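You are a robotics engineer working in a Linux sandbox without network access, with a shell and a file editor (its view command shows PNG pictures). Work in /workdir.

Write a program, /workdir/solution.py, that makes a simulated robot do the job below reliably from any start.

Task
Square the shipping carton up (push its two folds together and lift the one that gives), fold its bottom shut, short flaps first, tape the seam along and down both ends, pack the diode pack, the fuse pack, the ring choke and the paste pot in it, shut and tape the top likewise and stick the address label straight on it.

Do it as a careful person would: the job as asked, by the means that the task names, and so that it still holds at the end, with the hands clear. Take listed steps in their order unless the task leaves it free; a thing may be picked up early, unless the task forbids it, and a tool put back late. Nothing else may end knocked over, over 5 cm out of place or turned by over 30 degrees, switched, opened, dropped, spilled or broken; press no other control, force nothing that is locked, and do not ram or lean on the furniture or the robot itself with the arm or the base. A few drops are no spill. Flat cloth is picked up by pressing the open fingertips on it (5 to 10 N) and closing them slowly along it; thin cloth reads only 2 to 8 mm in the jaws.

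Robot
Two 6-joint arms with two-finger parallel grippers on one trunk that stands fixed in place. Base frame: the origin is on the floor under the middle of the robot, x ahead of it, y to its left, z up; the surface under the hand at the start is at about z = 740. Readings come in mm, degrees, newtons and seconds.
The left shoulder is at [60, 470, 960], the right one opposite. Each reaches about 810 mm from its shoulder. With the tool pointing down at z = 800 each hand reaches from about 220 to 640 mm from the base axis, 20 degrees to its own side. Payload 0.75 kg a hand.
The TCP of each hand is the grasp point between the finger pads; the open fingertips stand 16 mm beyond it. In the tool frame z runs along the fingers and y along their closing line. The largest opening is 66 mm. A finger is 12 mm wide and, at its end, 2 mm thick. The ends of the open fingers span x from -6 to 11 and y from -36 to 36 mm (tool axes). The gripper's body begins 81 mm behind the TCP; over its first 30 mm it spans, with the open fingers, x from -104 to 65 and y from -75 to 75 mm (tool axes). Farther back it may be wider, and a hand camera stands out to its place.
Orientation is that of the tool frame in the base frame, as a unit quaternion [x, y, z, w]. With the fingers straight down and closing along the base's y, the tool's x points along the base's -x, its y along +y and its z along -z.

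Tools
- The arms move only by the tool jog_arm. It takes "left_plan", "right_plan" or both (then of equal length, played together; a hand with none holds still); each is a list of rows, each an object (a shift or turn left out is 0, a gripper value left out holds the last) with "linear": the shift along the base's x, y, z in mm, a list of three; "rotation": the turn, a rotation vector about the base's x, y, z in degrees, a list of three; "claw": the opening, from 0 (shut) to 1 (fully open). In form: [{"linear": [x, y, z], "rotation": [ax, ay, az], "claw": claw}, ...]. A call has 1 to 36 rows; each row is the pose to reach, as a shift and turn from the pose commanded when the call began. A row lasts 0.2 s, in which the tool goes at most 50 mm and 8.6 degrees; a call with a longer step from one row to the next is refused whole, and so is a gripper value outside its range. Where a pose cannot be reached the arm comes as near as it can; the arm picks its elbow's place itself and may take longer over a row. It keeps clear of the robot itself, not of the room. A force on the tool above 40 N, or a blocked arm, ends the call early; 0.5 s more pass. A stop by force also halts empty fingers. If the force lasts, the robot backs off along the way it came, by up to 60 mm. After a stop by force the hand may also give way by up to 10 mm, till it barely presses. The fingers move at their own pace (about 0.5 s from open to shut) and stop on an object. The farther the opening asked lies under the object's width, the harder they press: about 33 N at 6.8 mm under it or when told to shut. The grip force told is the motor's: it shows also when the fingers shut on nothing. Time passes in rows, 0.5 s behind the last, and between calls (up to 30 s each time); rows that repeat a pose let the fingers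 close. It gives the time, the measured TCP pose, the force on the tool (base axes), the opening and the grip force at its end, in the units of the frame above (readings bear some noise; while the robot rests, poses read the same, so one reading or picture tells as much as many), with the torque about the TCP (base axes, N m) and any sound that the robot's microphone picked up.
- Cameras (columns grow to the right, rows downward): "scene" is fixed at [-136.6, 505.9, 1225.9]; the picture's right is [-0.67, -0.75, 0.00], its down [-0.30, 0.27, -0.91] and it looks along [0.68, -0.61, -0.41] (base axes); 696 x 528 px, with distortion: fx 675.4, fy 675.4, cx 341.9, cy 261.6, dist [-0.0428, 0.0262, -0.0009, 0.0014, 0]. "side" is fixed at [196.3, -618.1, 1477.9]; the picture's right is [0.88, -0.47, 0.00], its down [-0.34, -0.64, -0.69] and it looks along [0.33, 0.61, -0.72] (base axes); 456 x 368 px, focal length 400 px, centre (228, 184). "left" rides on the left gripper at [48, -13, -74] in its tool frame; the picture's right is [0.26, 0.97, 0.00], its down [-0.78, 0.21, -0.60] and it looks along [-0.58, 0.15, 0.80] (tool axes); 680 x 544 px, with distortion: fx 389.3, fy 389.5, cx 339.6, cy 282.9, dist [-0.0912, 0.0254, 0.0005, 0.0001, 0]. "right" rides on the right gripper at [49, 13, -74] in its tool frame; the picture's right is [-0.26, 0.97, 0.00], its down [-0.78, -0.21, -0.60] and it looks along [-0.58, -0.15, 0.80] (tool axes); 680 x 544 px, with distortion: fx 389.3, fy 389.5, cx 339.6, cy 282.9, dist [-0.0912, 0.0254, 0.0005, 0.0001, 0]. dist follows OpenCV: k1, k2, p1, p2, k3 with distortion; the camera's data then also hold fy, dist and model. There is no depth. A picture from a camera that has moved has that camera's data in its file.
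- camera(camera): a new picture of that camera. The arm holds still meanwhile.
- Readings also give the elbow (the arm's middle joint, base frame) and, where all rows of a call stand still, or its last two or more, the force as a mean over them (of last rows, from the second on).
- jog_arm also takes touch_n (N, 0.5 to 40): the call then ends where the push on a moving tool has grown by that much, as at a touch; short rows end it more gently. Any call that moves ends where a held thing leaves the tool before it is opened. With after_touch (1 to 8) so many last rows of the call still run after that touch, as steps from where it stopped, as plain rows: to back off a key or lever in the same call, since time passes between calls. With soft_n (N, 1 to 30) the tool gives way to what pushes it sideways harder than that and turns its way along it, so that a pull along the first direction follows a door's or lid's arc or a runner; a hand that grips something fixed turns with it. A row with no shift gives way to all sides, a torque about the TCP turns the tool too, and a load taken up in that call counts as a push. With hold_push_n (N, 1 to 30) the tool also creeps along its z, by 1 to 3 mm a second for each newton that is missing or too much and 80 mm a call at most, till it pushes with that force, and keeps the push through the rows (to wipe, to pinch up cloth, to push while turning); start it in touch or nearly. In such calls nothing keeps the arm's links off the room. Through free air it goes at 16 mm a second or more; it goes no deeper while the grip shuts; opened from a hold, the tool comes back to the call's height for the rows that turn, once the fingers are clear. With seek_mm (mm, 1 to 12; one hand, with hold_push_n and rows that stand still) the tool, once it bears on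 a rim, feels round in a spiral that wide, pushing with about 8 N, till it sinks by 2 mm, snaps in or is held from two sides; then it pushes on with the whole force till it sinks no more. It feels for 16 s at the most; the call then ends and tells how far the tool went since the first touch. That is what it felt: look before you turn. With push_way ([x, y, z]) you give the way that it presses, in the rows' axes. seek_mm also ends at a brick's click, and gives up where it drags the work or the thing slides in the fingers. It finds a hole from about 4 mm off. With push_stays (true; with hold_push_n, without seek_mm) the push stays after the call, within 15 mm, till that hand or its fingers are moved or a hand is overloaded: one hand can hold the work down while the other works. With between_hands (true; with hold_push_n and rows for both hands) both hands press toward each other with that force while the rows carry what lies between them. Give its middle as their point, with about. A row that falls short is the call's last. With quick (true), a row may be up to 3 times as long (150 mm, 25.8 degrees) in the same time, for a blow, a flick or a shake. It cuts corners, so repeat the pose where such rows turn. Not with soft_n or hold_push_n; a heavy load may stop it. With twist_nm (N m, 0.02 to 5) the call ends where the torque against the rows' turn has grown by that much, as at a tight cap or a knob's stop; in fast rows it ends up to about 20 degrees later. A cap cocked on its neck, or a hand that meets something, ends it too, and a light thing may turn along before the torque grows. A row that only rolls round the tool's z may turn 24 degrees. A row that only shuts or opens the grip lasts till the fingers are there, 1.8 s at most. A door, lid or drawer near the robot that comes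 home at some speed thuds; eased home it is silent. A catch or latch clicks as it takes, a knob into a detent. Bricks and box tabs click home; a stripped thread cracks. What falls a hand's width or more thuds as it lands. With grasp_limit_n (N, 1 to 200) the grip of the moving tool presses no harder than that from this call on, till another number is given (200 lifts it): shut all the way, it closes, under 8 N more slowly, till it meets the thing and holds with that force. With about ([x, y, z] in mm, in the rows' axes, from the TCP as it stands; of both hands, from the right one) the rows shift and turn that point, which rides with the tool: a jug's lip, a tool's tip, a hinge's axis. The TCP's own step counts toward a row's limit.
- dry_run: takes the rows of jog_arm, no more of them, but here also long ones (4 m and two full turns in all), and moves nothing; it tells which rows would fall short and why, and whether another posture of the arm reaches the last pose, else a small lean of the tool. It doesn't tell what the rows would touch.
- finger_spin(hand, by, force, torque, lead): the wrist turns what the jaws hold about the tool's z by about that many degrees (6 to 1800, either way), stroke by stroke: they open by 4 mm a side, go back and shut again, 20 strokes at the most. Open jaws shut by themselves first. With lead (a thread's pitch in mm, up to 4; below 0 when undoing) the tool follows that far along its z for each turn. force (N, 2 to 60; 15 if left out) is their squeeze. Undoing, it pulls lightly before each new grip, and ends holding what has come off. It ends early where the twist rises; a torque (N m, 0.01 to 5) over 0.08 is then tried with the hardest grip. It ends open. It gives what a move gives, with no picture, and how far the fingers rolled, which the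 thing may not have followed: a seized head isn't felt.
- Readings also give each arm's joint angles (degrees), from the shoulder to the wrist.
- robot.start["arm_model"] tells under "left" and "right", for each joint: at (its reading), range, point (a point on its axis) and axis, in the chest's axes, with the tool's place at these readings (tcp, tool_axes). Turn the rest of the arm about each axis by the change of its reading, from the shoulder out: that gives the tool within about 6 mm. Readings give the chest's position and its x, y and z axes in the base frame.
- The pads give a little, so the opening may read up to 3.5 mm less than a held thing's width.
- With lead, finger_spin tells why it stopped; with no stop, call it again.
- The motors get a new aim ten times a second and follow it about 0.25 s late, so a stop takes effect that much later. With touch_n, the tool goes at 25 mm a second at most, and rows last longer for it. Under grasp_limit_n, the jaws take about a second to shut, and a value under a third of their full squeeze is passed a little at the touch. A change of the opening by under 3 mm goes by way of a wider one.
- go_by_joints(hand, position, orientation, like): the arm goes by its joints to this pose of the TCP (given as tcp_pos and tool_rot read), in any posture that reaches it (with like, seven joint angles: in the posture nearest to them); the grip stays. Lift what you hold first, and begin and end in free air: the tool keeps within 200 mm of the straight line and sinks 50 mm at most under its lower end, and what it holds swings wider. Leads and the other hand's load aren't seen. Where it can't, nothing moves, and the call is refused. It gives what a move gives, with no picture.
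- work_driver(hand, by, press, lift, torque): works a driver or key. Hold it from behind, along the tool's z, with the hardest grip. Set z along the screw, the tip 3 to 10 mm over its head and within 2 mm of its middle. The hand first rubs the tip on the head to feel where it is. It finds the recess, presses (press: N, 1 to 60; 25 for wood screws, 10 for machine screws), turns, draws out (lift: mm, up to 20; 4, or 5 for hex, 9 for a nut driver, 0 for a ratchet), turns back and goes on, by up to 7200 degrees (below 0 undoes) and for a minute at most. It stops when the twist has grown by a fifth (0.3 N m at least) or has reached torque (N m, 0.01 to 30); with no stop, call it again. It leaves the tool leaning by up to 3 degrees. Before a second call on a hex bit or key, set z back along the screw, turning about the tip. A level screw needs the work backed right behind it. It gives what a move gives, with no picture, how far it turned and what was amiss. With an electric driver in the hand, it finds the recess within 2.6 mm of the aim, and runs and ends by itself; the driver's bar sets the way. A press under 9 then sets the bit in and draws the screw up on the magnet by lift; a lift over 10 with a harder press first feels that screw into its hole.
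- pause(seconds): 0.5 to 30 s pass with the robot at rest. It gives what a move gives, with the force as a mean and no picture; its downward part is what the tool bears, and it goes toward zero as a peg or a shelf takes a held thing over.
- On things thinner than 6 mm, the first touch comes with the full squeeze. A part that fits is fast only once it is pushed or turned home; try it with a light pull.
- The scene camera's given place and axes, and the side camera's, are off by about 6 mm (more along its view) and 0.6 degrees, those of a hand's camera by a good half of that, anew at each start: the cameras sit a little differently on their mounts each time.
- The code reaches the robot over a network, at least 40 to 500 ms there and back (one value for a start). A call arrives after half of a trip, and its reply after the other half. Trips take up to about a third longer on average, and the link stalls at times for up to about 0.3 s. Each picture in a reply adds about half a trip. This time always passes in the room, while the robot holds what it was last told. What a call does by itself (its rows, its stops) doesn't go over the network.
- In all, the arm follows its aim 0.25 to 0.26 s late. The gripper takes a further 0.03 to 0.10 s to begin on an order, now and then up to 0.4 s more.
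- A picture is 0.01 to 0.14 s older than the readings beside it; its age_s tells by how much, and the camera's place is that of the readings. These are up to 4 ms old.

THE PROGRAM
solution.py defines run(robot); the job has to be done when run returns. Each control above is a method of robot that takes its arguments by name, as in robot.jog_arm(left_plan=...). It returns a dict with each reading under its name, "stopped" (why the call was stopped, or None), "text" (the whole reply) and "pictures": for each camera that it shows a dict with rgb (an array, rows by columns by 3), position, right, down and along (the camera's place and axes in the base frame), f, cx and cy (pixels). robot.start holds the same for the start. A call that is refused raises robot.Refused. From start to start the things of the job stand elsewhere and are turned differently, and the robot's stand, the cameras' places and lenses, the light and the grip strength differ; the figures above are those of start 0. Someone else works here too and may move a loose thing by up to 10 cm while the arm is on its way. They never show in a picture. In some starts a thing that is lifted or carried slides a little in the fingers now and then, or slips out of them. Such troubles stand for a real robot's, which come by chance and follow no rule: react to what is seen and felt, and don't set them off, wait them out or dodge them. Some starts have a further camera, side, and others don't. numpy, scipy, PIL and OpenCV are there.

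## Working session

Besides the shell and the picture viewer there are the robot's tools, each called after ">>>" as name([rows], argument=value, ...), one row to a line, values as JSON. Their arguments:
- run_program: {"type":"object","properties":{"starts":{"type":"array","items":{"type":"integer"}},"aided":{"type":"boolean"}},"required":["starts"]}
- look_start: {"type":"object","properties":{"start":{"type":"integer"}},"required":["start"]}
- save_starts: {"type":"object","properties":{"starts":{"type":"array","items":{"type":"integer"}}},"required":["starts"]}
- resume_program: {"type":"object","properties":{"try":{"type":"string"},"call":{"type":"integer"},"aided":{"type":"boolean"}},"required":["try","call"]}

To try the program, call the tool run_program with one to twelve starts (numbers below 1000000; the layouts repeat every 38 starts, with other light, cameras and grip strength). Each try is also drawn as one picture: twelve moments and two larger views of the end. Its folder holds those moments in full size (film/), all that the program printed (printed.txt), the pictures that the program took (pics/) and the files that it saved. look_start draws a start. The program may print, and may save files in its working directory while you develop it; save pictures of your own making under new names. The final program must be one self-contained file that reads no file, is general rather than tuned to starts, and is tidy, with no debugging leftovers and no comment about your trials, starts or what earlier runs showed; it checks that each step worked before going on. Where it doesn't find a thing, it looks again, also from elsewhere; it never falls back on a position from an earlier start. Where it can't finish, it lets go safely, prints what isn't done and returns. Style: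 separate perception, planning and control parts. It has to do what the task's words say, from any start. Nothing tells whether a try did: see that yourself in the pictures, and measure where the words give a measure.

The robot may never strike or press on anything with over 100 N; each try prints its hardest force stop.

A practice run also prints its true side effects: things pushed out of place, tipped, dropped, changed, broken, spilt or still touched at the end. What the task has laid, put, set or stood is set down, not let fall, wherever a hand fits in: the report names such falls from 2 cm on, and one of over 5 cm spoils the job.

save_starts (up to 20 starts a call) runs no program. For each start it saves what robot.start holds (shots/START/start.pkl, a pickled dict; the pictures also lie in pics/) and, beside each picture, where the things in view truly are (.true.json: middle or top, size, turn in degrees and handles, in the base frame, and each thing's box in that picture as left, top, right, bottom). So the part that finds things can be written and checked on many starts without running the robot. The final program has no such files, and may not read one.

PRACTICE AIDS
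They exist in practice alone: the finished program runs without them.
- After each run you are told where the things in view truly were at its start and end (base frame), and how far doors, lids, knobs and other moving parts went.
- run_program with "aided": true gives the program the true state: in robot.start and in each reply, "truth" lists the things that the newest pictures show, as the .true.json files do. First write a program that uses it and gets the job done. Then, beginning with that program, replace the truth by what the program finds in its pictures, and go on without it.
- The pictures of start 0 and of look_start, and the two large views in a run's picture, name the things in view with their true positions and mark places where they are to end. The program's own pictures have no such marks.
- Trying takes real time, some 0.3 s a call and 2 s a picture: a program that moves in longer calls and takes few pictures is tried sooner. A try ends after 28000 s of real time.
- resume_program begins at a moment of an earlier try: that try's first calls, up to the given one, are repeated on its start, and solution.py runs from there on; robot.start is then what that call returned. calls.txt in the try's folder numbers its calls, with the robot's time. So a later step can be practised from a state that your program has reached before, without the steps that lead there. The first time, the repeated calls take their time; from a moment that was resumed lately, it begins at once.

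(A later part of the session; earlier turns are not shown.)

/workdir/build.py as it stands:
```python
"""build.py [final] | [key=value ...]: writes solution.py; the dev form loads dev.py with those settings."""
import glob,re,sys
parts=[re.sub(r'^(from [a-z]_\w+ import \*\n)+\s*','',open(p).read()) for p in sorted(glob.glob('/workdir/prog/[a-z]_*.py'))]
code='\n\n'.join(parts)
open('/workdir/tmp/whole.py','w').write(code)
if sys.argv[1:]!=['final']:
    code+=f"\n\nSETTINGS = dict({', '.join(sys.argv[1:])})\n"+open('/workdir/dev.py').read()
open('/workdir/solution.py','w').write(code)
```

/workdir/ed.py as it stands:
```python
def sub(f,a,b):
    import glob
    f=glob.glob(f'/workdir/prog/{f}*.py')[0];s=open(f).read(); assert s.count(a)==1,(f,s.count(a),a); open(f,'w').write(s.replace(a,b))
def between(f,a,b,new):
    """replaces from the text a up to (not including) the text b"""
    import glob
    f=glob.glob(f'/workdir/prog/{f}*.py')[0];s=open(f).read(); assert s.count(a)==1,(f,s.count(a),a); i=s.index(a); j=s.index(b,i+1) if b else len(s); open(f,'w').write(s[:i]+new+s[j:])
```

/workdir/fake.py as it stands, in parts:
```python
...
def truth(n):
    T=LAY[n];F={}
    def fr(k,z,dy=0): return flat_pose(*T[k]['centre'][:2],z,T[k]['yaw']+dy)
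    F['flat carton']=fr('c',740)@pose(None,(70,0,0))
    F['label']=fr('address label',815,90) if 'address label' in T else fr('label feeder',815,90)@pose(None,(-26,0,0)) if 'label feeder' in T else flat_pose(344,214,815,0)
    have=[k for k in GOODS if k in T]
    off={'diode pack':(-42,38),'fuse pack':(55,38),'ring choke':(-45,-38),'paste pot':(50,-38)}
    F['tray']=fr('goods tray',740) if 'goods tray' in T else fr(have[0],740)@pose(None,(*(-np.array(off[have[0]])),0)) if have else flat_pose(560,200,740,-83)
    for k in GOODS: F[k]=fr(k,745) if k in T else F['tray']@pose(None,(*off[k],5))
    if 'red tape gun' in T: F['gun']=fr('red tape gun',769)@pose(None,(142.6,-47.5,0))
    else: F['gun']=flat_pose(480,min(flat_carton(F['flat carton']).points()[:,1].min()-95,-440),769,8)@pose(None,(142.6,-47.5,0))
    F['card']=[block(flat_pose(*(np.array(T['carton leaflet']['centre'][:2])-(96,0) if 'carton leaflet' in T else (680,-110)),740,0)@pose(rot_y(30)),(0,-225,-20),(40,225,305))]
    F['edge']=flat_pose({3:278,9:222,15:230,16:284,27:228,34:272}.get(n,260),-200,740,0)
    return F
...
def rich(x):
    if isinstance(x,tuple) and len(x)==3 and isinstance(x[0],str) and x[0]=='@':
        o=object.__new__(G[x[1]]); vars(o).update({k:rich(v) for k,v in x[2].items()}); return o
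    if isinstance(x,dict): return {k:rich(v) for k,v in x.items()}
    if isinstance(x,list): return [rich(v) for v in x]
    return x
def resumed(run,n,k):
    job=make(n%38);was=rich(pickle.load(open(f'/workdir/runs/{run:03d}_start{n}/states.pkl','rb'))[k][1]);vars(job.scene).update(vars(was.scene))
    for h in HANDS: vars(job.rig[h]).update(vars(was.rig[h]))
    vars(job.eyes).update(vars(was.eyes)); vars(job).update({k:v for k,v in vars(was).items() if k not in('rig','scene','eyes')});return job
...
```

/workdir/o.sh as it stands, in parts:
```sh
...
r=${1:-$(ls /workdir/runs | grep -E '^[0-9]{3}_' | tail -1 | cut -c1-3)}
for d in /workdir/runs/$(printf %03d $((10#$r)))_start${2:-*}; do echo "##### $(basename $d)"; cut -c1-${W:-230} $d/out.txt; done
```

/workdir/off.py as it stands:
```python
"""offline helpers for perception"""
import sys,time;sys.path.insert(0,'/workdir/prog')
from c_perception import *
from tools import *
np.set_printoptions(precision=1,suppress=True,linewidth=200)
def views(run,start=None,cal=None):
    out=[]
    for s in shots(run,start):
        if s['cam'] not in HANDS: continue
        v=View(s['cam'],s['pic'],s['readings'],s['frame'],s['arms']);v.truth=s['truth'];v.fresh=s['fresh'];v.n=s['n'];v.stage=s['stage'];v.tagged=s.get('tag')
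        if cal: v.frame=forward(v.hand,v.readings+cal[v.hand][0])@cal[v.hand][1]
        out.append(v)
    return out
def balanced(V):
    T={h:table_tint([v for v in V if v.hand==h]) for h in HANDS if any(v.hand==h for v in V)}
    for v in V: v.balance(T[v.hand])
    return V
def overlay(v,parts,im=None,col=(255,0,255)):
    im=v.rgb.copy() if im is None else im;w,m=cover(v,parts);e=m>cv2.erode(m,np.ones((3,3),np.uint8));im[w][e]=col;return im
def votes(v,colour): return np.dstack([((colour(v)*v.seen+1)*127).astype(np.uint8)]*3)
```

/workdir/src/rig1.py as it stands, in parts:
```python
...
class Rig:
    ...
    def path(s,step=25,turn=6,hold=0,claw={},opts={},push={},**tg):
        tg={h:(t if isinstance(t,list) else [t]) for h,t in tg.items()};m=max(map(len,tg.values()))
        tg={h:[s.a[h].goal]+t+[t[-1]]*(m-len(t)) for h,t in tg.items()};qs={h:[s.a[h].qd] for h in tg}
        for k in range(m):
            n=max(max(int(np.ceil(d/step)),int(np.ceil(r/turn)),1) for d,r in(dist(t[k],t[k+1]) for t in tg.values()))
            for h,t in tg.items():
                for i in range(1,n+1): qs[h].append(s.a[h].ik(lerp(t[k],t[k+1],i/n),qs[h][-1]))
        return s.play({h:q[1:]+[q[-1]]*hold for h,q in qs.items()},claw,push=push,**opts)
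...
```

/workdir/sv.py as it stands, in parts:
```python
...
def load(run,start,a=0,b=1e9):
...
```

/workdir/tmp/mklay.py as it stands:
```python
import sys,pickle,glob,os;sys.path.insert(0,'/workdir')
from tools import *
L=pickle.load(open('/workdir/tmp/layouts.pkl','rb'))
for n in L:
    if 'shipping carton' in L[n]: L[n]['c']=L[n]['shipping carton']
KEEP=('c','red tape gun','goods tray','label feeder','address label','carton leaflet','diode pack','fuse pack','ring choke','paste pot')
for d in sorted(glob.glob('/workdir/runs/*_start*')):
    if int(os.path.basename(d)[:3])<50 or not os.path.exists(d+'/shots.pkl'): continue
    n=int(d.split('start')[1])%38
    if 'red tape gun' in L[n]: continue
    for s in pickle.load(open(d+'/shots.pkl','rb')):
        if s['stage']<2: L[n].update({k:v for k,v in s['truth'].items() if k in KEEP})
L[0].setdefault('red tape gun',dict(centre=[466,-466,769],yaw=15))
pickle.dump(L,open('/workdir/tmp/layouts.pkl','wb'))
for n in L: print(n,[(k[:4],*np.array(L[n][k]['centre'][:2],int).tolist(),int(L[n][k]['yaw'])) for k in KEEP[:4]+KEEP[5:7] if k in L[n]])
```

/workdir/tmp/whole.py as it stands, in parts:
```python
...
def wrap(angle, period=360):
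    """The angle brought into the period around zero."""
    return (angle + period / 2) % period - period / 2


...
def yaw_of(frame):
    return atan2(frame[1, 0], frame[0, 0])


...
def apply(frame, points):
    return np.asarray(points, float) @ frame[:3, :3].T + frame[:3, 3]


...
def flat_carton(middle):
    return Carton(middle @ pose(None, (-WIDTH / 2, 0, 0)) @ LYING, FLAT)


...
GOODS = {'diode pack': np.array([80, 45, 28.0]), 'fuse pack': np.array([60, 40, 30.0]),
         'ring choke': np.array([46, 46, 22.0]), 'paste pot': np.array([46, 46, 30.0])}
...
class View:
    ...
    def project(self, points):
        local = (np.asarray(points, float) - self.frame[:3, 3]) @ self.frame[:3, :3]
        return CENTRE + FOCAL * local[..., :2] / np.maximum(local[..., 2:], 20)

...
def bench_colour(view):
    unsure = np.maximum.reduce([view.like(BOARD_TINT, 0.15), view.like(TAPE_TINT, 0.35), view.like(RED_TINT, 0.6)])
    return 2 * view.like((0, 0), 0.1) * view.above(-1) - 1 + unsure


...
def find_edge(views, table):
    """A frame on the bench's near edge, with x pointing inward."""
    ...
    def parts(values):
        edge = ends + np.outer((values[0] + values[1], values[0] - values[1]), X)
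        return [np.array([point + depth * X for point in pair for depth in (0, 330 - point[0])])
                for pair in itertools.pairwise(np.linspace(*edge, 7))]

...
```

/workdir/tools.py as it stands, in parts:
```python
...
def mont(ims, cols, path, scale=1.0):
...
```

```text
truly, at the start (base frame, mm): shipping carton middle [450.0, -51.0, 742.0], turned -82.0 degrees; diode pack middle [609.0, 203.0, 759.0], turned 98.0 degrees; shipping carton inside top [411.0, -57.0, 813.0], turned -82.0 degrees; fuse pack middle [596.0, 299.0, 760.0], turned 98.0 degrees; ring choke middle [685.0, 210.0, 756.0], turned 98.0 degrees; paste pot middle [672.0, 304.0, 760.0], turned 98.0 degrees; address label middle [430.0, 141.0, 815.0], turned -96.0 degrees; shipping carton left bottom flap middle [369.0, -32.0, 748.0], turned to 0.0 degrees (shut 90.0, open 0.0); shipping carton front bottom flap middle [369.0, -62.0, 742.0], turned to 0.0 degrees (shut 90.0, open 0.0); shipping carton left wall middle [446.0, -21.0, 748.0], turned to 2.0 degrees (shut 90.0, open 0.0); shipping carton back bottom flap middle [388.0, -201.0, 751.0], turned to 0.0 degrees (shut 90.0, open 0.0); shipping carton back wall middle [469.0, -190.0, 751.0], turned to 178.0 degrees (shut 90.0, open 0.0); shipping carton right bottom flap middle [396.0, -230.0, 744.0], turned to -0.0 degrees (shut 90.0, open 0.0); shipping carton left top flap middle [523.0, -11.0, 748.0], turned to 0.0 degrees (shut 90.0, open 0.0); shipping carton front top flap middle [531.0, -40.0, 742.0], turned to 0.0 degrees (shut 90.0, open 0.0); shipping carton right wall middle [473.0, -220.0, 744.0], turned to 2.0 degrees (shut 90.0, open 0.0)
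truly, at the end (base frame, mm): shipping carton middle [450.0, -51.0, 742.0], turned -82.0 degrees; diode pack middle [609.0, 203.0, 759.0], turned 98.0 degrees; shipping carton inside top [411.0, -57.0, 813.0], turned -82.0 degrees; fuse pack middle [596.0, 299.0, 760.0], turned 98.0 degrees; ring choke middle [685.0, 210.0, 756.0], turned 98.0 degrees; paste pot middle [672.0, 304.0, 760.0], turned 98.0 degrees; address label middle [430.0, 141.0, 815.0], turned -96.0 degrees; shipping carton left bottom flap middle [369.0, -32.0, 748.0], turned to 0.0 degrees (shut 90.0, open 0.0); shipping carton front bottom flap middle [369.0, -62.0, 742.0], turned to 0.0 degrees (shut 90.0, open 0.0); shipping carton left wall middle [446.0, -21.0, 748.0], turned to 2.0 degrees (shut 90.0, open 0.0); red tape gun middle [497.0, -439.0, 769.0], turned 15.0 degrees; label feeder middle [456.0, 138.0, 777.0], turned -96.0 degrees; shipping carton left top flap middle [523.0, -11.0, 748.0], turned to 0.0 degrees (shut 90.0, open 0.0); shipping carton back bottom flap middle [388.0, -201.0, 751.0], turned to 0.0 degrees (shut 90.0, open 0.0); shipping carton front top flap middle [531.0, -40.0, 742.0], turned to 0.0 degrees (shut 90.0, open 0.0); shipping carton back wall middle [469.0, -190.0, 751.0], turned to 178.0 degrees (shut 90.0, open 0.0)
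truly, parts that move: shipping carton left bottom flap turns from 90 (shut) to 0 (open) degrees: 0 at the start, 0 to 0 on the way, 0 at the end; shipping carton front bottom flap turns from 90 (shut) to 0 (open) degrees: 0 at the start, 0 to 0 on the way, 0 at the end; shipping carton left wall turns from 90 (shut) to 0 (open) degrees: 2 at the start, 2 to 2 on the way, 2 at the end; shipping carton back bottom flap turns from 90 (shut) to 0 (open) degrees: 0 at the start, 0 to 0 on the way, 0 at the end; shipping carton back wall turns from 90 (shut) to 0 (open) degrees: 178 at the start, 178 to 178 on the way, 178 at the end; shipping carton right bottom flap turns from 90 (shut) to 0 (open) degrees: -0 at the start, -0 to -0 on the way, -0 at the end; shipping carton left top flap turns from 90 (shut) to 0 (open) degrees: 0 at the start, 0 to 0 on the way, 0 at the end; shipping carton front top flap turns from 90 (shut) to 0 (open) degrees: 0 at the start, 0 to 0 on the way, 0 at the end

start 12: the program ran to its end; ended at 157 s after 52 calls; force stops 0; side effects: none; picture: runs/068_start12/film.png
truly, at the start (base frame, mm): shipping carton middle [466.0, -124.0, 742.0], turned -104.0 degrees; diode pack middle [608.0, 157.0, 759.0], turned -90.0 degrees; shipping carton inside top [427.0, -115.0, 813.0], turned -104.0 degrees; fuse pack middle [608.0, 60.0, 760.0], turned -90.0 degrees; ring choke middle [532.0, 160.0, 756.0], turned -90.0 degrees; paste pot middle [532.0, 65.0, 760.0], turned -90.0 degrees; address label middle [337.0, 132.0, 815.0], turned -88.0 degrees; shipping carton back bottom flap middle [354.0, -241.0, 751.0], turned to 0.0 degrees (shut 90.0, open 0.0); shipping carton front bottom flap middle [387.0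, -105.0, 742.0], turned to 0.0 degrees (shut 90.0, open 0.0); shipping carton left bottom flap middle [398.0, -76.0, 748.0], turned to 0.0 degrees (shut 90.0, open 0.0); shipping carton right bottom flap middle [351.0, -271.0, 744.0], turned to -0.0 degrees (shut 90.0, open 0.0); shipping carton back wall middle [433.0, -260.0, 751.0], turned to 178.0 degrees (shut 90.0, open 0.0); shipping carton left wall middle [473.0, -95.0, 748.0], turned to 2.0 degrees (shut 90.0, open 0.0); shipping carton right wall middle [426.0, -289.0, 744.0], turned to 2.0 degrees (shut 90.0, open 0.0); label feeder middle [363.0, 133.0, 777.0], turned -88.0 degrees; shipping carton back top flap middle [512.0, -279.0, 751.0], turned to 0.0 degrees (shut 90.0, open 0.0)
truly, at the end (base frame, mm): shipping carton middle [466.0, -124.0, 742.0], turned -104.0 degrees; diode pack middle [608.0, 157.0, 759.0], turned -90.0 degrees; shipping carton inside top [427.0, -115.0, 813.0], turned -104.0 degrees; fuse pack middle [608.0, 60.0, 760.0], turned -90.0 degrees; ring choke middle [532.0, 160.0, 756.0], turned -90.0 degrees; paste pot middle [532.0, 65.0, 760.0], turned -90.0 degrees; address label middle [337.0, 132.0, 815.0], turned -88.0 degrees; label feeder middle [363.0, 133.0, 777.0], turned -88.0 degrees; shipping carton left bottom flap middle [398.0, -76.0, 748.0], turned to 0.0 degrees (shut 90.0, open 0.0); red tape gun middle [522.0, -571.0, 769.0], turned 20.0 degrees; shipping carton front bottom flap middle [387.0, -105.0, 742.0], turned to 0.0 degrees (shut 90.0, open 0.0); shipping carton left wall middle [473.0, -95.0, 748.0], turned to 2.0 degrees (shut 90.0, open 0.0); shipping carton left top flap middle [548.0, -113.0, 748.0], turned to 0.0 degrees (shut 90.0, open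 0.0); goods tray middle [570.0, 115.0, 746.0], turned -90.0 degrees; shipping carton front top flap middle [545.0, -143.0, 742.0], turned to 0.0 degrees (shut 90.0, open 0.0); shipping carton back bottom flap middle [354.0, -241.0, 751.0], turned to 0.0 degrees (shut 90.0, open 0.0)
truly, parts that move: shipping carton back bottom flap turns from 90 (shut) to 0 (open) degrees: 0 at the start, 0 to 0 on the way, 0 at the end; shipping carton front bottom flap turns from 90 (shut) to 0 (open) degrees: 0 at the start, 0 to 0 on the way, 0 at the end; shipping carton left bottom flap turns from 90 (shut) to 0 (open) degrees: 0 at the start, 0 to 0 on the way, 0 at the end; shipping carton right bottom flap turns from 90 (shut) to 0 (open) degrees: -0 at the start, -0 to -0 on the way, -0 at the end; shipping carton back wall turns from 90 (shut) to 0 (open) degrees: 178 at the start, 178 to 178 on the way, 178 at the end; shipping carton left wall turns from 90 (shut) to 0 (open) degrees: 2 at the start, 2 to 2 on the way, 2 at the end; shipping carton right wall turns from 90 (shut) to 0 (open) degrees: 2 at the start, 2 to 2 on the way, 2 at the end; shipping carton back top flap turns from 90 (shut) to 0 (open) degrees: 0 at the start, 0 to 0 on the way, 0 at the end

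start 13: the program ran to its end; ended at 157 s after 52 calls; force stops 0; side effects: none; picture: runs/068_start13/film.png
truly, at the start (base frame, mm): shipping carton middle [528.0, -190.0, 742.0], turned -93.0 degrees; diode pack middle [629.0, 85.0, 759.0], turned 165.0 degrees; shipping carton inside top [488.0, -188.0, 813.0], turned -93.0 degrees; fuse pack middle [535.0, 109.0, 760.0], turned 165.0 degrees; ring choke middle [651.0, 157.0, 756.0], turned 165.0 degrees; paste pot middle [559.0, 182.0, 760.0], turned 165.0 degrees; address label middle [350.0, 76.0, 815.0], turned -72.0 degrees; shipping carton left bottom flap middle [452.0, -156.0, 748.0], turned to 0.0 degrees (shut 90.0, open 0.0); shipping carton front bottom flap middle [447.0, -186.0, 742.0], turned to 0.0 degrees (shut 90.0, open 0.0); label feeder middle [375.0, 84.0, 777.0], turned -72.0 degrees; shipping carton back bottom flap middle [440.0, -326.0, 751.0], turned to 0.0 degrees (shut 90.0, open 0.0); shipping carton left wall middle [529.0, -160.0, 748.0], turned to 2.0 degrees (shut 90.0, open 0.0); shipping carton right bottom flap middle [442.0, -356.0, 744.0], turned to -0.0 degrees (shut 90.0, open 0.0); shipping carton back wall middle [521.0, -330.0, 751.0], turned to 178.0 degrees (shut 90.0, open 0.0); shipping carton left top flap middle [607.0, -164.0, 748.0], turned to 0.0 degrees (shut 90.0, open 0.0); shipping carton front top flap middle [609.0, -194.0, 742.0], turned to 0.0 degrees (shut 90.0, open 0.0)
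truly, at the end (base frame, mm): shipping carton middle [528.0, -190.0, 742.0], turned -93.0 degrees; diode pack middle [629.0, 85.0, 759.0], turned 165.0 degrees; shipping carton inside top [488.0, -188.0, 813.0], turned -93.0 degrees; fuse pack middle [535.0, 109.0, 760.0], turned 165.0 degrees; ring choke middle [651.0, 157.0, 756.0], turned 165.0 degrees; paste pot middle [559.0, 182.0, 760.0], turned 165.0 degrees; address label middle [350.0, 76.0, 815.0], turned -72.0 degrees; label feeder middle [375.0, 84.0, 777.0], turned -72.0 degrees; red tape gun middle [514.0, -581.0, 769.0], turned -12.0 degrees; shipping carton left bottom flap middle [452.0, -156.0, 748.0], turned to 0.0 degrees (shut 90.0, open 0.0); shipping carton front bottom flap middle [447.0, -186.0, 742.0], turned to 0.0 degrees (shut 90.0, open 0.0); shipping carton left wall middle [529.0, -160.0, 748.0], turned to 2.0 degrees (shut 90.0, open 0.0); goods tray middle [598.0, 132.0, 746.0], turned 165.0 degrees; shipping carton right bottom flap middle [442.0, -356.0, 744.0], turned to -0.0 degrees (shut 90.0, open 0.0); shipping carton left top flap middle [607.0, -164.0, 748.0], turned to 0.0 degrees (shut 90.0, open 0.0); shipping carton right wall middle [520.0, -360.0, 744.0], turned to 2.0 degrees (shut 90.0, open 0.0)
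truly, parts that move: shipping carton left bottom flap turns from 90 (shut) to 0 (open) degrees: 0 at the start, 0 to 0 on the way, 0 at the end; shipping carton front bottom flap turns from 90 (shut) to 0 (open) degrees: 0 at the start, 0 to 0 on the way, 0 at the end; shipping carton back bottom flap turns from 90 (shut) to 0 (open) degrees: 0 at the start, 0 to 0 on the way, 0 at the end; shipping carton left wall turns from 90 (shut) to 0 (open) degrees: 2 at the start, 2 to 2 on the way, 2 at the end; shipping carton right bottom flap turns from 90 (shut) to 0 (open) degrees: -0 at the start, -0 to -0 on the way, -0 at the end; shipping carton back wall turns from 90 (shut) to 0 (open) degrees: 178 at the start, 178 to 178 on the way, 178 at the end; shipping carton left top flap turns from 90 (shut) to 0 (open) degrees: 0 at the start, 0 to 0 on the way, 0 at the end; shipping carton front top flap turns from 90 (shut) to 0 (open) degrees: 0 at the start, 0 to 0 on the way, 0 at the end

start 17: the program ran to its end; ended at 152 s after 52 calls; force stops 0; side effects: none; picture: runs/068_start17/film.png
truly, at the start (base frame, mm): shipping carton middle [501.0, -147.0, 742.0], turned -95.0 degrees; diode pack middle [608.0, 207.0, 759.0], turned -90.0 degrees; shipping carton inside top [461.0, -144.0, 813.0], turned -95.0 degrees; fuse pack middle [608.0, 110.0, 760.0], turned -90.0 degrees; ring choke middle [532.0, 210.0, 756.0], turned -90.0 degrees; paste pot middle [532.0, 115.0, 760.0], turned -90.0 degrees; address label middle [374.0, 112.0, 815.0], turned -95.0 degrees; label feeder middle [400.0, 110.0, 777.0], turned -95.0 degrees; shipping carton left bottom flap middle [426.0, -111.0, 748.0], turned to 0.0 degrees (shut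 90.0, open 0.0); shipping carton front bottom flap middle [420.0, -141.0, 742.0], turned to 0.0 degrees (shut 90.0, open 0.0); goods tray middle [570.0, 165.0, 746.0], turned -90.0 degrees; shipping carton left wall middle [503.0, -117.0, 748.0], turned to 2.0 degrees (shut 90.0, open 0.0); shipping carton back bottom flap middle [409.0, -280.0, 751.0], turned to 0.0 degrees (shut 90.0, open 0.0); shipping carton right bottom flap middle [410.0, -311.0, 744.0], turned to -0.0 degrees (shut 90.0, open 0.0); shipping carton back wall middle [490.0, -287.0, 751.0], turned to 178.0 degrees (shut 90.0, open 0.0); shipping carton left top flap middle [580.0, -123.0, 748.0], turned to 0.0 degrees (shut 90.0, open 0.0)
truly, at the end (base frame, mm): shipping carton middle [501.0, -147.0, 742.0], turned -95.0 degrees; diode pack middle [608.0, 207.0, 759.0], turned -90.0 degrees; shipping carton inside top [461.0, -144.0, 813.0], turned -95.0 degrees; fuse pack middle [608.0, 110.0, 760.0], turned -90.0 degrees; ring choke middle [532.0, 210.0, 756.0], turned -90.0 degrees; paste pot middle [532.0, 115.0, 760.0], turned -90.0 degrees; address label middle [374.0, 112.0, 815.0], turned -95.0 degrees; label feeder middle [400.0, 110.0, 777.0], turned -95.0 degrees; red tape gun middle [476.0, -456.0, 769.0], turned -7.0 degrees; shipping carton left bottom flap middle [426.0, -111.0, 748.0], turned to 0.0 degrees (shut 90.0, open 0.0); shipping carton front bottom flap middle [420.0, -141.0, 742.0], turned to 0.0 degrees (shut 90.0, open 0.0); shipping carton left wall middle [503.0, -117.0, 748.0], turned to 2.0 degrees (shut 90.0, open 0.0); shipping carton right bottom flap middle [410.0, -311.0, 744.0], turned to -0.0 degrees (shut 90.0, open 0.0); shipping carton right wall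 middle [488.0, -317.0, 744.0], turned to 2.0 degrees (shut 90.0, open 0.0); shipping carton back bottom flap middle [409.0, -280.0, 751.0], turned to 0.0 degrees (shut 90.0, open 0.0); shipping carton back wall middle [490.0, -287.0, 751.0], turned to 178.0 degrees (shut 90.0, open 0.0)
truly, parts that move: shipping carton left bottom flap turns from 90 (shut) to 0 (open) degrees: 0 at the start, 0 to 0 on the way, 0 at the end; shipping carton front bottom flap turns from 90 (shut) to 0 (open) degrees: 0 at the start, 0 to 0 on the way, 0 at the end; shipping carton left wall turns from 90 (shut) to 0 (open) degrees: 2 at the start, 2 to 2 on the way, 2 at the end; shipping carton back bottom flap turns from 90 (shut) to 0 (open) degrees: 0 at the start, 0 to 0 on the way, 0 at the end; shipping carton right bottom flap turns from 90 (shut) to 0 (open) degrees: -0 at the start, -0 to -0 on the way, -0 at the end; shipping carton back wall turns from 90 (shut) to 0 (open) degrees: 178 at the start, 178 to 178 on the way, 178 at the end; shipping carton left top flap turns from 90 (shut) to 0 (open) degrees: 0 at the start, 0 to 0 on the way, 0 at the end; shipping carton right wall turns from 90 (shut) to 0 (open) degrees: 2 at the start, 2 to 2 on the way, 2 at the end

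start 19: the program ran to its end; ended at 145 s after 52 calls; force stops 0; side effects: none; picture: runs/068_start19/film.png
truly, at the start (base frame, mm): shipping carton middle [492.0, -42.0, 742.0], turned -90.0 degrees; diode pack middle [608.0, 257.0, 759.0], turned -90.0 degrees; shipping carton inside top [453.0, -42.0, 813.0], turned -90.0 degrees; fuse pack middle [608.0, 160.0, 760.0], turned -90.0 degrees; ring choke middle [532.0, 260.0, 756.0], turned -90.0 degrees; paste pot middle [532.0, 165.0, 760.0], turned -90.0 degrees; address label middle [354.0, 152.0, 815.0], turned -82.0 degrees; shipping carton front bottom flap middle [411.0, -41.0, 742.0], turned to 0.0 degrees (shut 90.0, open 0.0); shipping carton left bottom flap middle [415.0, -11.0, 748.0], turned to 0.0 degrees (shut 90.0, open 0.0); shipping carton back bottom flap middle [410.0, -181.0, 751.0], turned to 0.0 degrees (shut 90.0, open 0.0); shipping carton right bottom flap middle [414.0, -211.0, 744.0], turned to -0.0 degrees (shut 90.0, open 0.0); label feeder middle [379.0, 155.0, 777.0], turned -82.0 degrees; shipping carton left wall middle [492.0, -12.0, 748.0], turned to 2.0 degrees (shut 90.0, open 0.0); shipping carton back wall middle [492.0, -182.0, 751.0], turned to 178.0 degrees (shut 90.0, open 0.0); shipping carton right wall middle [491.0, -212.0, 744.0], turned to 2.0 degrees (shut 90.0, open 0.0); shipping carton left top flap middle [570.0, -12.0, 748.0], turned to 0.0 degrees (shut 90.0, open 0.0)
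truly, at the end (base frame, mm): shipping carton middle [492.0, -42.0, 742.0], turned -90.0 degrees; diode pack middle [608.0, 257.0, 759.0], turned -90.0 degrees; shipping carton inside top [453.0, -42.0, 813.0], turned -90.0 degrees; fuse pack middle [608.0, 160.0, 760.0], turned -90.0 degrees; ring choke middle [532.0, 260.0, 756.0], turned -90.0 degrees; paste pot middle [532.0, 165.0, 760.0], turned -90.0 degrees; address label middle [354.0, 152.0, 815.0], turned -82.0 degrees; shipping carton left bottom flap middle [415.0, -11.0, 748.0], turned to 0.0 degrees (shut 90.0, open 0.0); shipping carton front bottom flap middle [411.0, -41.0, 742.0], turned to 0.0 degrees (shut 90.0, open 0.0); label feeder middle [379.0, 155.0, 777.0], turned -82.0 degrees; red tape gun middle [484.0, -403.0, 769.0], turned 22.0 degrees; shipping carton left wall middle [492.0, -12.0, 748.0], turned to 2.0 degrees (shut 90.0, open 0.0); shipping carton back bottom flap middle [410.0, -181.0, 751.0], turned to 0.0 degrees (shut 90.0, open 0.0); shipping carton right bottom flap middle [414.0, -211.0, 744.0], turned to -0.0 degrees (shut 90.0, open 0.0); shipping carton left top flap middle [570.0, -12.0, 748.0], turned to 0.0 degrees (shut 90.0, open 0.0); shipping carton back wall middle [492.0, -182.0, 751.0], turned to 178.0 degrees (shut 90.0, open 0.0)
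truly, parts that move: shipping carton front bottom flap turns from 90 (shut) to 0 (open) degrees: 0 at the start, 0 to 0 on the way, 0 at the end; shipping carton left bottom flap turns from 90 (shut) to 0 (open) degrees: 0 at the start, 0 to 0 on the way, 0 at the end; shipping carton back bottom flap turns from 90 (shut) to 0 (open) degrees: 0 at the start, 0 to 0 on the way, 0 at the end; shipping carton right bottom flap turns from 90 (shut) to 0 (open) degrees: -0 at the start, -0 to -0 on the way, -0 at the end; shipping carton left wall turns from 90 (shut) to 0 (open) degrees: 2 at the start, 2 to 2 on the way, 2 at the end; shipping carton back wall turns from 90 (shut) to 0 (open) degrees: 178 at the start, 178 to 178 on the way, 178 at the end; shipping carton right wall turns from 90 (shut) to 0 (open) degrees: 2 at the start, 2 to 2 on the way, 2 at the end; shipping carton left top flap turns from 90 (shut) to 0 (open) degrees: 0 at the start, 0 to 0 on the way, 0 at the end

start 20: the program ran to its end; ended at 152 s after 52 calls; force stops 0; side effects: none; picture: runs/068_start20/film.png
truly, at the start (base frame, mm): shipping carton middle [455.0, -115.0, 742.0], turned -90.0 degrees; diode pack middle [646.0, 143.0, 759.0], turned 161.0 degrees; shipping carton inside top [415.0, -115.0, 813.0], turned -90.0 degrees; fuse pack middle [555.0, 175.0, 760.0], turned 161.0 degrees; ring choke middle [674.0, 214.0, 756.0], turned 161.0 degrees; paste pot middle [584.0, 245.0, 760.0], turned 161.0 degrees; address label middle [364.0, 150.0, 815.0], turned -90.0 degrees; shipping carton left bottom flap middle [378.0, -85.0, 748.0], turned to 0.0 degrees (shut 90.0, open 0.0); shipping carton front bottom flap middle [374.0, -115.0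, 742.0], turned to 0.0 degrees (shut 90.0, open 0.0); shipping carton back bottom flap middle [374.0, -255.0, 751.0], turned to 0.0 degrees (shut 90.0, open 0.0); shipping carton left wall middle [455.0, -85.0, 748.0], turned to 2.0 degrees (shut 90.0, open 0.0); shipping carton right bottom flap middle [377.0, -285.0, 744.0], turned to -0.0 degrees (shut 90.0, open 0.0); shipping carton back wall middle [455.0, -255.0, 751.0], turned to 178.0 degrees (shut 90.0, open 0.0); shipping carton right wall middle [455.0, -285.0, 744.0], turned to 2.0 degrees (shut 90.0, open 0.0); shipping carton left top flap middle [532.0, -85.0, 748.0], turned to 0.0 degrees (shut 90.0, open 0.0); shipping carton front top flap middle [536.0, -115.0, 742.0], turned to 0.0 degrees (shut 90.0, open 0.0)
truly, at the end (base frame, mm): shipping carton middle [455.0, -115.0, 742.0], turned -90.0 degrees; diode pack middle [646.0, 143.0, 759.0], turned 161.0 degrees; shipping carton inside top [415.0, -115.0, 813.0], turned -90.0 degrees; fuse pack middle [555.0, 175.0, 760.0], turned 161.0 degrees; ring choke middle [674.0, 214.0, 756.0], turned 161.0 degrees; paste pot middle [584.0, 245.0, 760.0], turned 161.0 degrees; address label middle [364.0, 150.0, 815.0], turned -90.0 degrees; shipping carton left bottom flap middle [378.0, -85.0, 748.0], turned to 0.0 degrees (shut 90.0, open 0.0); label feeder middle [390.0, 150.0, 777.0], turned -90.0 degrees; shipping carton front bottom flap middle [374.0, -115.0, 742.0], turned to 0.0 degrees (shut 90.0, open 0.0); red tape gun middle [489.0, -480.0, 769.0], turned 0.0 degrees; shipping carton left wall middle [455.0, -85.0, 748.0], turned to 2.0 degrees (shut 90.0, open 0.0); shipping carton left top flap middle [532.0, -85.0, 748.0], turned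 to 0.0 degrees (shut 90.0, open 0.0); shipping carton front top flap middle [536.0, -115.0, 742.0], turned to 0.0 degrees (shut 90.0, open 0.0); shipping carton back bottom flap middle [374.0, -255.0, 751.0], turned to 0.0 degrees (shut 90.0, open 0.0); shipping carton right bottom flap middle [377.0, -285.0, 744.0], turned to -0.0 degrees (shut 90.0, open 0.0)
truly, parts that move: shipping carton left bottom flap turns from 90 (shut) to 0 (open) degrees: 0 at the start, 0 to 0 on the way, 0 at the end; shipping carton front bottom flap turns from 90 (shut) to 0 (open) degrees: 0 at the start, 0 to 0 on the way, 0 at the end; shipping carton back bottom flap turns from 90 (shut) to 0 (open) degrees: 0 at the start, 0 to 0 on the way, 0 at the end; shipping carton left wall turns from 90 (shut) to 0 (open) degrees: 2 at the start, 2 to 2 on the way, 2 at the end; shipping carton right bottom flap turns from 90 (shut) to 0 (open) degrees: -0 at the start, -0 to -0 on the way, -0 at the end; shipping carton back wall turns from 90 (shut) to 0 (open) degrees: 178 at the start, 178 to 178 on the way, 178 at the end; shipping carton right wall turns from 90 (shut) to 0 (open) degrees: 2 at the start, 2 to 2 on the way, 2 at the end; shipping carton left top flap turns from 90 (shut) to 0 (open) degrees: 0 at the start, 0 to 0 on the way, 0 at the end

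start 22: the program ran to its end; ended at 148 s after 52 calls; force stops 0; side effects: none; picture: runs/068_start22/film.png
truly, at the start (base frame, mm): shipping carton middle [459.0, -131.0, 742.0], turned -106.0 degrees; diode pack middle [608.0, 157.0, 759.0], turned -90.0 degrees; shipping carton inside top [421.0, -120.0, 813.0], turned -106.0 degrees; fuse pack middle [608.0, 60.0, 760.0], turned -90.0 degrees; ring choke middle [532.0, 160.0, 756.0], turned -90.0 degrees; paste pot middle [532.0, 65.0, 760.0], turned -90.0 degrees; address label middle [348.0, 103.0, 815.0], turned -101.0 degrees; label feeder middle [373.0, 98.0, 777.0], turned -101.0 degrees; shipping carton back bottom flap middle [343.0, -244.0, 751.0], turned to 0.0 degrees (shut 90.0, open 0.0); shipping carton back wall middle [421.0, -266.0, 751.0], turned to 178.0 degrees (shut 90.0, open 0.0); shipping carton right bottom flap middle [339.0, -274.0, 744.0], turned to -0.0 degrees (shut 90.0, open 0.0); shipping carton front bottom flap middle [381.0, -109.0, 742.0], turned to 0.0 degrees (shut 90.0, open 0.0); shipping carton left bottom flap middle [392.0, -81.0, 748.0], turned to 0.0 degrees (shut 90.0, open 0.0); shipping carton left wall middle [467.0, -102.0, 748.0], turned to 2.0 degrees (shut 90.0, open 0.0); shipping carton back top flap middle [500.0, -287.0, 751.0], turned to 0.0 degrees (shut 90.0, open 0.0); shipping carton front top flap middle [537.0, -153.0, 742.0], turned to 0.0 degrees (shut 90.0, open 0.0)
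truly, at the end (base frame, mm): shipping carton middle [459.0, -131.0, 742.0], turned -106.0 degrees; diode pack middle [608.0, 157.0, 759.0], turned -90.0 degrees; shipping carton inside top [421.0, -120.0, 813.0], turned -106.0 degrees; fuse pack middle [608.0, 60.0, 760.0], turned -90.0 degrees; ring choke middle [532.0, 160.0, 756.0], turned -90.0 degrees; paste pot middle [532.0, 65.0, 760.0], turned -90.0 degrees; address label middle [348.0, 103.0, 815.0], turned -101.0 degrees; label feeder middle [373.0, 98.0, 777.0], turned -101.0 degrees; shipping carton left bottom flap middle [392.0, -81.0, 748.0], turned to 0.0 degrees (shut 90.0, open 0.0); red tape gun middle [494.0, -534.0, 769.0], turned -6.0 degrees; shipping carton front bottom flap middle [381.0, -109.0, 742.0], turned to 0.0 degrees (shut 90.0, open 0.0); shipping carton left wall middle [467.0, -102.0, 748.0], turned to 2.0 degrees (shut 90.0, open 0.0); shipping carton left top flap middle [542.0, -123.0, 748.0], turned to 0.0 degrees (shut 90.0, open 0.0); goods tray middle [570.0, 115.0, 746.0], turned -90.0 degrees; shipping carton front top flap middle [537.0, -153.0, 742.0], turned to 0.0 degrees (shut 90.0, open 0.0); shipping carton back bottom flap middle [343.0, -244.0, 751.0], turned to 0.0 degrees (shut 90.0, open 0.0)
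truly, parts that move: shipping carton back bottom flap turns from 90 (shut) to 0 (open) degrees: 0 at the start, 0 to 0 on the way, 0 at the end; shipping carton back wall turns from 90 (shut) to 0 (open) degrees: 178 at the start, 178 to 178 on the way, 178 at the end; shipping carton right bottom flap turns from 90 (shut) to 0 (open) degrees: -0 at the start, -0 to -0 on the way, -0 at the end; shipping carton front bottom flap turns from 90 (shut) to 0 (open) degrees: 0 at the start, 0 to 0 on the way, 0 at the end; shipping carton left bottom flap turns from 90 (shut) to 0 (open) degrees: 0 at the start, 0 to 0 on the way, 0 at the end; shipping carton left wall turns from 90 (shut) to 0 (open) degrees: 2 at the start, 2 to 2 on the way, 2 at the end; shipping carton back top flap turns from 90 (shut) to 0 (open) degrees: 0 at the start, 0 to 0 on the way, 0 at the end; shipping carton front top flap turns from 90 (shut) to 0 (open) degrees: 0 at the start, 0 to 0 on the way, 0 at the end

start 23: the program ran to its end; ended at 155 s after 53 calls; force stops 0; side effects: none; picture: runs/068_start23/film.png
truly, at the start (base frame, mm): shipping carton middle [488.0, -82.0, 742.0], turned -78.0 degrees; diode pack middle [605.0, 228.0, 759.0], turned -2.0 degrees; shipping carton inside top [449.0, -90.0, 813.0], turned -78.0 degrees; fuse pack middle [702.0, 225.0, 760.0], turned -2.0 degrees; ring choke middle [600.0, 152.0, 756.0], turned -2.0 degrees; paste pot middle [695.0, 149.0, 760.0], turned -2.0 degrees; address label middle [397.0, 135.0, 815.0], turned -95.0 degrees; shipping carton left bottom flap middle [406.0, -68.0, 748.0], turned to 0.0 degrees (shut 90.0, open 0.0); shipping carton front bottom flap middle [408.0, -99.0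, 742.0], turned to 0.0 degrees (shut 90.0, open 0.0); label feeder middle [423.0, 133.0, 777.0], turned -95.0 degrees; shipping carton left wall middle [481.0, -52.0, 748.0], turned to 2.0 degrees (shut 90.0, open 0.0); shipping carton back bottom flap middle [437.0, -236.0, 751.0], turned to 0.0 degrees (shut 90.0, open 0.0); shipping carton right bottom flap middle [447.0, -264.0, 744.0], turned to -0.0 degrees (shut 90.0, open 0.0); shipping carton left top flap middle [557.0, -36.0, 748.0], turned to 0.0 degrees (shut 90.0, open 0.0); shipping carton back wall middle [517.0, -219.0, 751.0], turned to 178.0 degrees (shut 90.0, open 0.0); shipping carton front top flap middle [567.0, -65.0, 742.0], turned to 0.0 degrees (shut 90.0, open 0.0)
truly, at the end (base frame, mm): shipping carton middle [488.0, -82.0, 742.0], turned -78.0 degrees; diode pack middle [605.0, 228.0, 759.0], turned -2.0 degrees; shipping carton inside top [449.0, -90.0, 813.0], turned -78.0 degrees; fuse pack middle [702.0, 225.0, 760.0], turned -2.0 degrees; ring choke middle [600.0, 152.0, 756.0], turned -2.0 degrees; paste pot middle [695.0, 149.0, 760.0], turned -2.0 degrees; address label middle [397.0, 135.0, 815.0], turned -95.0 degrees; shipping carton left bottom flap middle [406.0, -68.0, 748.0], turned to 0.0 degrees (shut 90.0, open 0.0); label feeder middle [423.0, 133.0, 777.0], turned -95.0 degrees; shipping carton front bottom flap middle [408.0, -99.0, 742.0], turned to 0.0 degrees (shut 90.0, open 0.0); red tape gun middle [485.0, -441.0, 769.0], turned 4.0 degrees; shipping carton left wall middle [481.0, -52.0, 748.0], turned to 2.0 degrees (shut 90.0, open 0.0); shipping carton left top flap middle [557.0, -36.0, 748.0], turned to 0.0 degrees (shut 90.0, open 0.0); shipping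 carton front top flap middle [567.0, -65.0, 742.0], turned to 0.0 degrees (shut 90.0, open 0.0); shipping carton back bottom flap middle [437.0, -236.0, 751.0], turned to 0.0 degrees (shut 90.0, open 0.0); shipping carton right bottom flap middle [447.0, -264.0, 744.0], turned to -0.0 degrees (shut 90.0, open 0.0)
truly, parts that move: shipping carton left bottom flap turns from 90 (shut) to 0 (open) degrees: 0 at the start, 0 to 0 on the way, 0 at the end; shipping carton front bottom flap turns from 90 (shut) to 0 (open) degrees: 0 at the start, 0 to 0 on the way, 0 at the end; shipping carton left wall turns from 90 (shut) to 0 (open) degrees: 2 at the start, 2 to 2 on the way, 2 at the end; shipping carton back bottom flap turns from 90 (shut) to 0 (open) degrees: 0 at the start, 0 to 0 on the way, 0 at the end; shipping carton right bottom flap turns from 90 (shut) to 0 (open) degrees: -0 at the start, -0 to -0 on the way, -0 at the end; shipping carton left top flap turns from 90 (shut) to 0 (open) degrees: 0 at the start, 0 to 0 on the way, 0 at the end; shipping carton back wall turns from 90 (shut) to 0 (open) degrees: 178 at the start, 178 to 178 on the way, 178 at the end; shipping carton front top flap turns from 90 (shut) to 0 (open) degrees: 0 at the start, 0 to 0 on the way, 0 at the end

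start 24: the program ran to its end; ended at 159 s after 52 calls; force stops 0; side effects: none; picture: runs/068_start24/film.png
truly, at the start (base frame, mm): shipping carton middle [459.0, -164.0, 742.0], turned -104.0 degrees; diode pack middle [628.0, 91.0, 759.0], turned 175.0 degrees; shipping carton inside top [421.0, -154.0, 813.0], turned -104.0 degrees; fuse pack middle [531.0, 100.0, 760.0], turned 175.0 degrees; ring choke middle [637.0, 167.0, 756.0], turned 175.0 degrees; paste pot middle [543.0, 175.0, 760.0], turned 175.0 degrees; address label middle [359.0, 48.0, 815.0], turned -67.0 degrees; shipping carton left bottom flap middle [391.0, -116.0, 748.0], turned to 0.0 degrees (shut 90.0, open 0.0); shipping carton front bottom flap middle [380.0, -144.0, 742.0], turned to 0.0 degrees (shut 90.0, open 0.0); shipping carton left wall middle [466.0, -134.0, 748.0], turned to 2.0 degrees (shut 90.0, open 0.0); shipping carton back bottom flap middle [347.0, -280.0, 751.0], turned to 0.0 degrees (shut 90.0, open 0.0); shipping carton back wall middle [426.0, -299.0, 751.0], turned to 178.0 degrees (shut 90.0, open 0.0); shipping carton left top flap middle [542.0, -153.0, 748.0], turned to 0.0 degrees (shut 90.0, open 0.0); shipping carton front top flap middle [538.0, -183.0, 742.0], turned to 0.0 degrees (shut 90.0, open 0.0); shipping carton right bottom flap middle [343.0, -310.0, 744.0], turned to -0.0 degrees (shut 90.0, open 0.0); label feeder middle [383.0, 59.0, 777.0], turned -67.0 degrees
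truly, at the end (base frame, mm): shipping carton middle [459.0, -164.0, 742.0], turned -104.0 degrees; diode pack middle [628.0, 91.0, 759.0], turned 175.0 degrees; shipping carton inside top [421.0, -154.0, 813.0], turned -104.0 degrees; fuse pack middle [531.0, 100.0, 760.0], turned 175.0 degrees; ring choke middle [637.0, 167.0, 756.0], turned 175.0 degrees; address label middle [359.0, 48.0, 815.0], turned -67.0 degrees; label feeder middle [383.0, 59.0, 777.0], turned -67.0 degrees; shipping carton left bottom flap middle [391.0, -116.0, 748.0], turned to 0.0 degrees (shut 90.0, open 0.0); red tape gun middle [421.0, -485.0, 769.0], turned 15.0 degrees; shipping carton front bottom flap middle [380.0, -144.0, 742.0], turned to 0.0 degrees (shut 90.0, open 0.0); shipping carton left wall middle [466.0, -134.0, 748.0], turned to 2.0 degrees (shut 90.0, open 0.0); shipping carton left top flap middle [542.0, -153.0, 748.0], turned to 0.0 degrees (shut 90.0, open 0.0); shipping carton right bottom flap middle [343.0, -310.0, 744.0], turned to -0.0 degrees (shut 90.0, open 0.0); shipping carton right wall middle [418.0, -329.0, 744.0], turned to 2.0 degrees (shut 90.0, open 0.0); shipping carton front top flap middle [538.0, -183.0, 742.0], turned to 0.0 degrees (shut 90.0, open 0.0); shipping carton back bottom flap middle [347.0, -280.0, 751.0], turned to 0.0 degrees (shut 90.0, open 0.0)
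truly, parts that move: shipping carton left bottom flap turns from 90 (shut) to 0 (open) degrees: 0 at the start, 0 to 0 on the way, 0 at the end; shipping carton front bottom flap turns from 90 (shut) to 0 (open) degrees: 0 at the start, 0 to 0 on the way, 0 at the end; shipping carton left wall turns from 90 (shut) to 0 (open) degrees: 2 at the start, 2 to 2 on the way, 2 at the end; shipping carton back bottom flap turns from 90 (shut) to 0 (open) degrees: 0 at the start, 0 to 0 on the way, 0 at the end; shipping carton back wall turns from 90 (shut) to 0 (open) degrees: 178 at the start, 178 to 178 on the way, 178 at the end; shipping carton left top flap turns from 90 (shut) to 0 (open) degrees: 0 at the start, 0 to 0 on the way, 0 at the end; shipping carton front top flap turns from 90 (shut) to 0 (open) degrees: 0 at the start, 0 to 0 on the way, 0 at the end; shipping carton right bottom flap turns from 90 (shut) to 0 (open) degrees: -0 at the start, -0 to -0 on the way, -0 at the end
```

```bash
cd /workdir; python tmp/mklay.py >/dev/null; cat > chk.py <<'EOF'
"""chk.py run: survey against truth"""
import sys,glob,pickle,os
os.environ['nobuild']='1'
from fake import *
for d in sorted(glob.glob(f'runs/{int(sys.argv[1]):03d}_start*'),key=lambda d:int(d.split('start')[1])):
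    n=int(d.split('start')[1]);S=pickle.load(open(d+'/states.pkl','rb'))
    if 2 not in S: print(n,'no survey');continue
    s=rich(S[2][1]).scene;F=truth(n%38)
    def e(a,b,p=360): return f"{(a-b)[:2,3].round().astype(int)}{wrap(yaw_of(a)-yaw_of(b),p):+.0f}".replace('[ ','[').replace('  ',' ')
    print(n,'tab %.0f'%s.table,'c',e(s.carton.frame,flat_carton(F['flat carton']).frame),'gun',e(s.gun,F['gun']),'lab',e(s.label,F['label']),'tray',e(s.tray,F['tray'],180),*(k[0]+e(s.goods[k],F[k],180 if 'pack' in k else 1) for k in GOODS),'edge %.0f %.0f'%(s.edge[0,3],yaw_of(s.edge)),'card',apply(s.card[0][0],(-s.card[0][1][0]+20,0,20)).round()[:2], round(s.card[0][1][1]),[l[:80] for l in open(d+'/out.txt') if 'TROU' in l or '!!' in l])
EOF
python chk.py 68; grep -h "== end" runs/068_*/out.txt
```

```text
5 tab 738 c [2 -1]+0 gun [7 0]+0 lab [2 0]+0 tray [3 1]+0 d[4 1]+1 f[4 1]-1 r[2 2]+0 p[2 1]+0 edge 728 18 card [ 732. -147.] 225 []
6 tab 738 c [-3 -8]-1 gun [-9 -10]-1 lab [2 -4]-0 tray [2 -8]-1 d[3 -7]-1 f[2 -8]+0 r[2 -6]+0 p[2 -6]+0 edge 278 -0 card [ 677. -195.] 225 []
10 tab 743 c [6 0]+0 gun [9 1]+0 lab [5 -1]-0 tray [6 0]+0 d[7 1]+0 f[6 0]-0 r[5 0]-0 p[5 0]-0 edge 286 0 card [ 652. -108.] 225 []
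11 tab 738 c [2 1]+0 gun [7 2]+0 lab [3 3]-0 tray [4 3]+0 d[3 4]+0 f[3 3]-1 r[2 5]+0 p[2 5]+0 edge 284 0 card [683. -97.] 225 []
12 tab 739 c [-4 -3]+0 gun [-1 -2]+0 lab [-2 -1]+0 tray [-1 -3]-0 d[-1 -3]+0 f[-1 -3]-2 r[-1 -2]-0 p[-2 -2]-0 edge 278 0 card [ 675. -184.] 225 []
13 tab 738 c [0 5]+1 gun [7 4]+0 lab [-2 3]+0 tray [-3 6]+1 d[-2 5]+0 f[-2 6]+0 r[-4 7]-0 p[-4 6]-0 edge 280 1 card [ 682. -176.] 225 []
17 tab 738 c [7 1]+1 gun [11 1]+0 lab [8 2]+1 tray [8 2]+0 d[7 2]+0 f[7 2]+2 r[7 2]+0 p[7 2]+0 edge 288 0 card [ 690. -148.] 225 []
19 tab 737 c [1 -1]+0 gun [6 2]+0 lab [0 -2]+0 tray [1 1]+0 d[1 2]+0 f[1 0]+1 r[-1 1]+0 p[0 0]+0 edge 280 0 card [681. -92.] 225 []
20 tab 734 c [-1 1]+0 gun [4 2]+0 lab [-2 1]+0 tray [-2 2]+0 d[0 1]-1 f[-3 2]+0 r[-1 4]+0 p[-2 4]+0 edge 278 0 card [ 680. -121.] 225 []
22 tab 740 c [4 3]+1 gun [8 3]+0 lab [2 3]+1 tray [4 5]+1 d[3 5]+1 f[5 4]+2 r[3 4]-0 p[3 4]-0 edge 284 0 card [ 681. -179.] 225 []
23 tab 737 c [-1 -6]+0 gun [-1 -8]-1 lab [1 -5]-0 tray [2 -5]+0 d[1 -5]-0 f[3 -5]+2 r[1 -5]-0 p[0 -6]-0 edge 280 -0 card [ 683. -140.] 225 []
24 tab 738 c [-1 0]+0 gun [2 2]+0 lab [-3 0]+1 tray [-2 2]+1 d[-1 2]-0 f[-3 2]+1 r[-3 2]-0 p[-4 2]-0 edge 230 1 card [ 619. -168.] 225 []
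== end call 57 t0 real 215 cpu 14
== end call 52 t0 real 220 cpu 14
== end call 52 t0 real 201 cpu 15
== end call 52 t0 real 213 cpu 14
== end call 52 t0 real 204 cpu 13
== end call 52 t0 real 199 cpu 13
== end call 52 t0 real 213 cpu 13
== end call 52 t0 real 196 cpu 14
== end call 53 t0 real 200 cpu 13
== end call 52 t0 real 211 cpu 14
== end call 52 t0 real 204 cpu 14
== end call 52 t0 real 209 cpu 13
```

```bash
cd /workdir && python - <<'EOF'
import sys; sys.path.insert(0,'/workdir')
from ed import *
sub('c_',"edge = ends + np.outer((values[0] + values[1], values[0] - values[1]), X)","edge = ends + np.outer(np.clip((values[0] + values[1], values[0] - values[1]), -100, 45), X)")
EOF
python build.py final; python - <<'EOF'
from sv import *
for n in (5,6,24):
    V=[v for v in load(68,n) if v.stage==1]
    V=[v for v in V if v.scene.tray is None or len(v.scene.goods)==4]
    e=find_edge(V,738);print(n,[v.n for v in V],e[0,3],yaw_of(e))
V=[v for v in load(68,5) if v.stage==1]
ims=[]
for v in V:
    im=v.rgb.copy(); b=bench_colour(v); im[(b<-0.5)&v.seen]//=2
    p=v.project([(280,y,738) for y in range(-650,251,10)])
    for q in p: cv2.circle(im,tuple(q.astype(int)),2,(255,0,255),-1)
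    ims.append(im)
mont(ims,4,'tmp/a.png',.5)
EOF
```

```text
5 [38, 40, 42, 44, 46, 48, 50, 52] 344.0 0.0
6 [38, 40, 42, 44, 46, 48, 50, 52] 278.0 -0.38196620472902554
24 [38, 40, 42, 44, 46, 48, 50, 52] 230.0 0.38196620472902554
```

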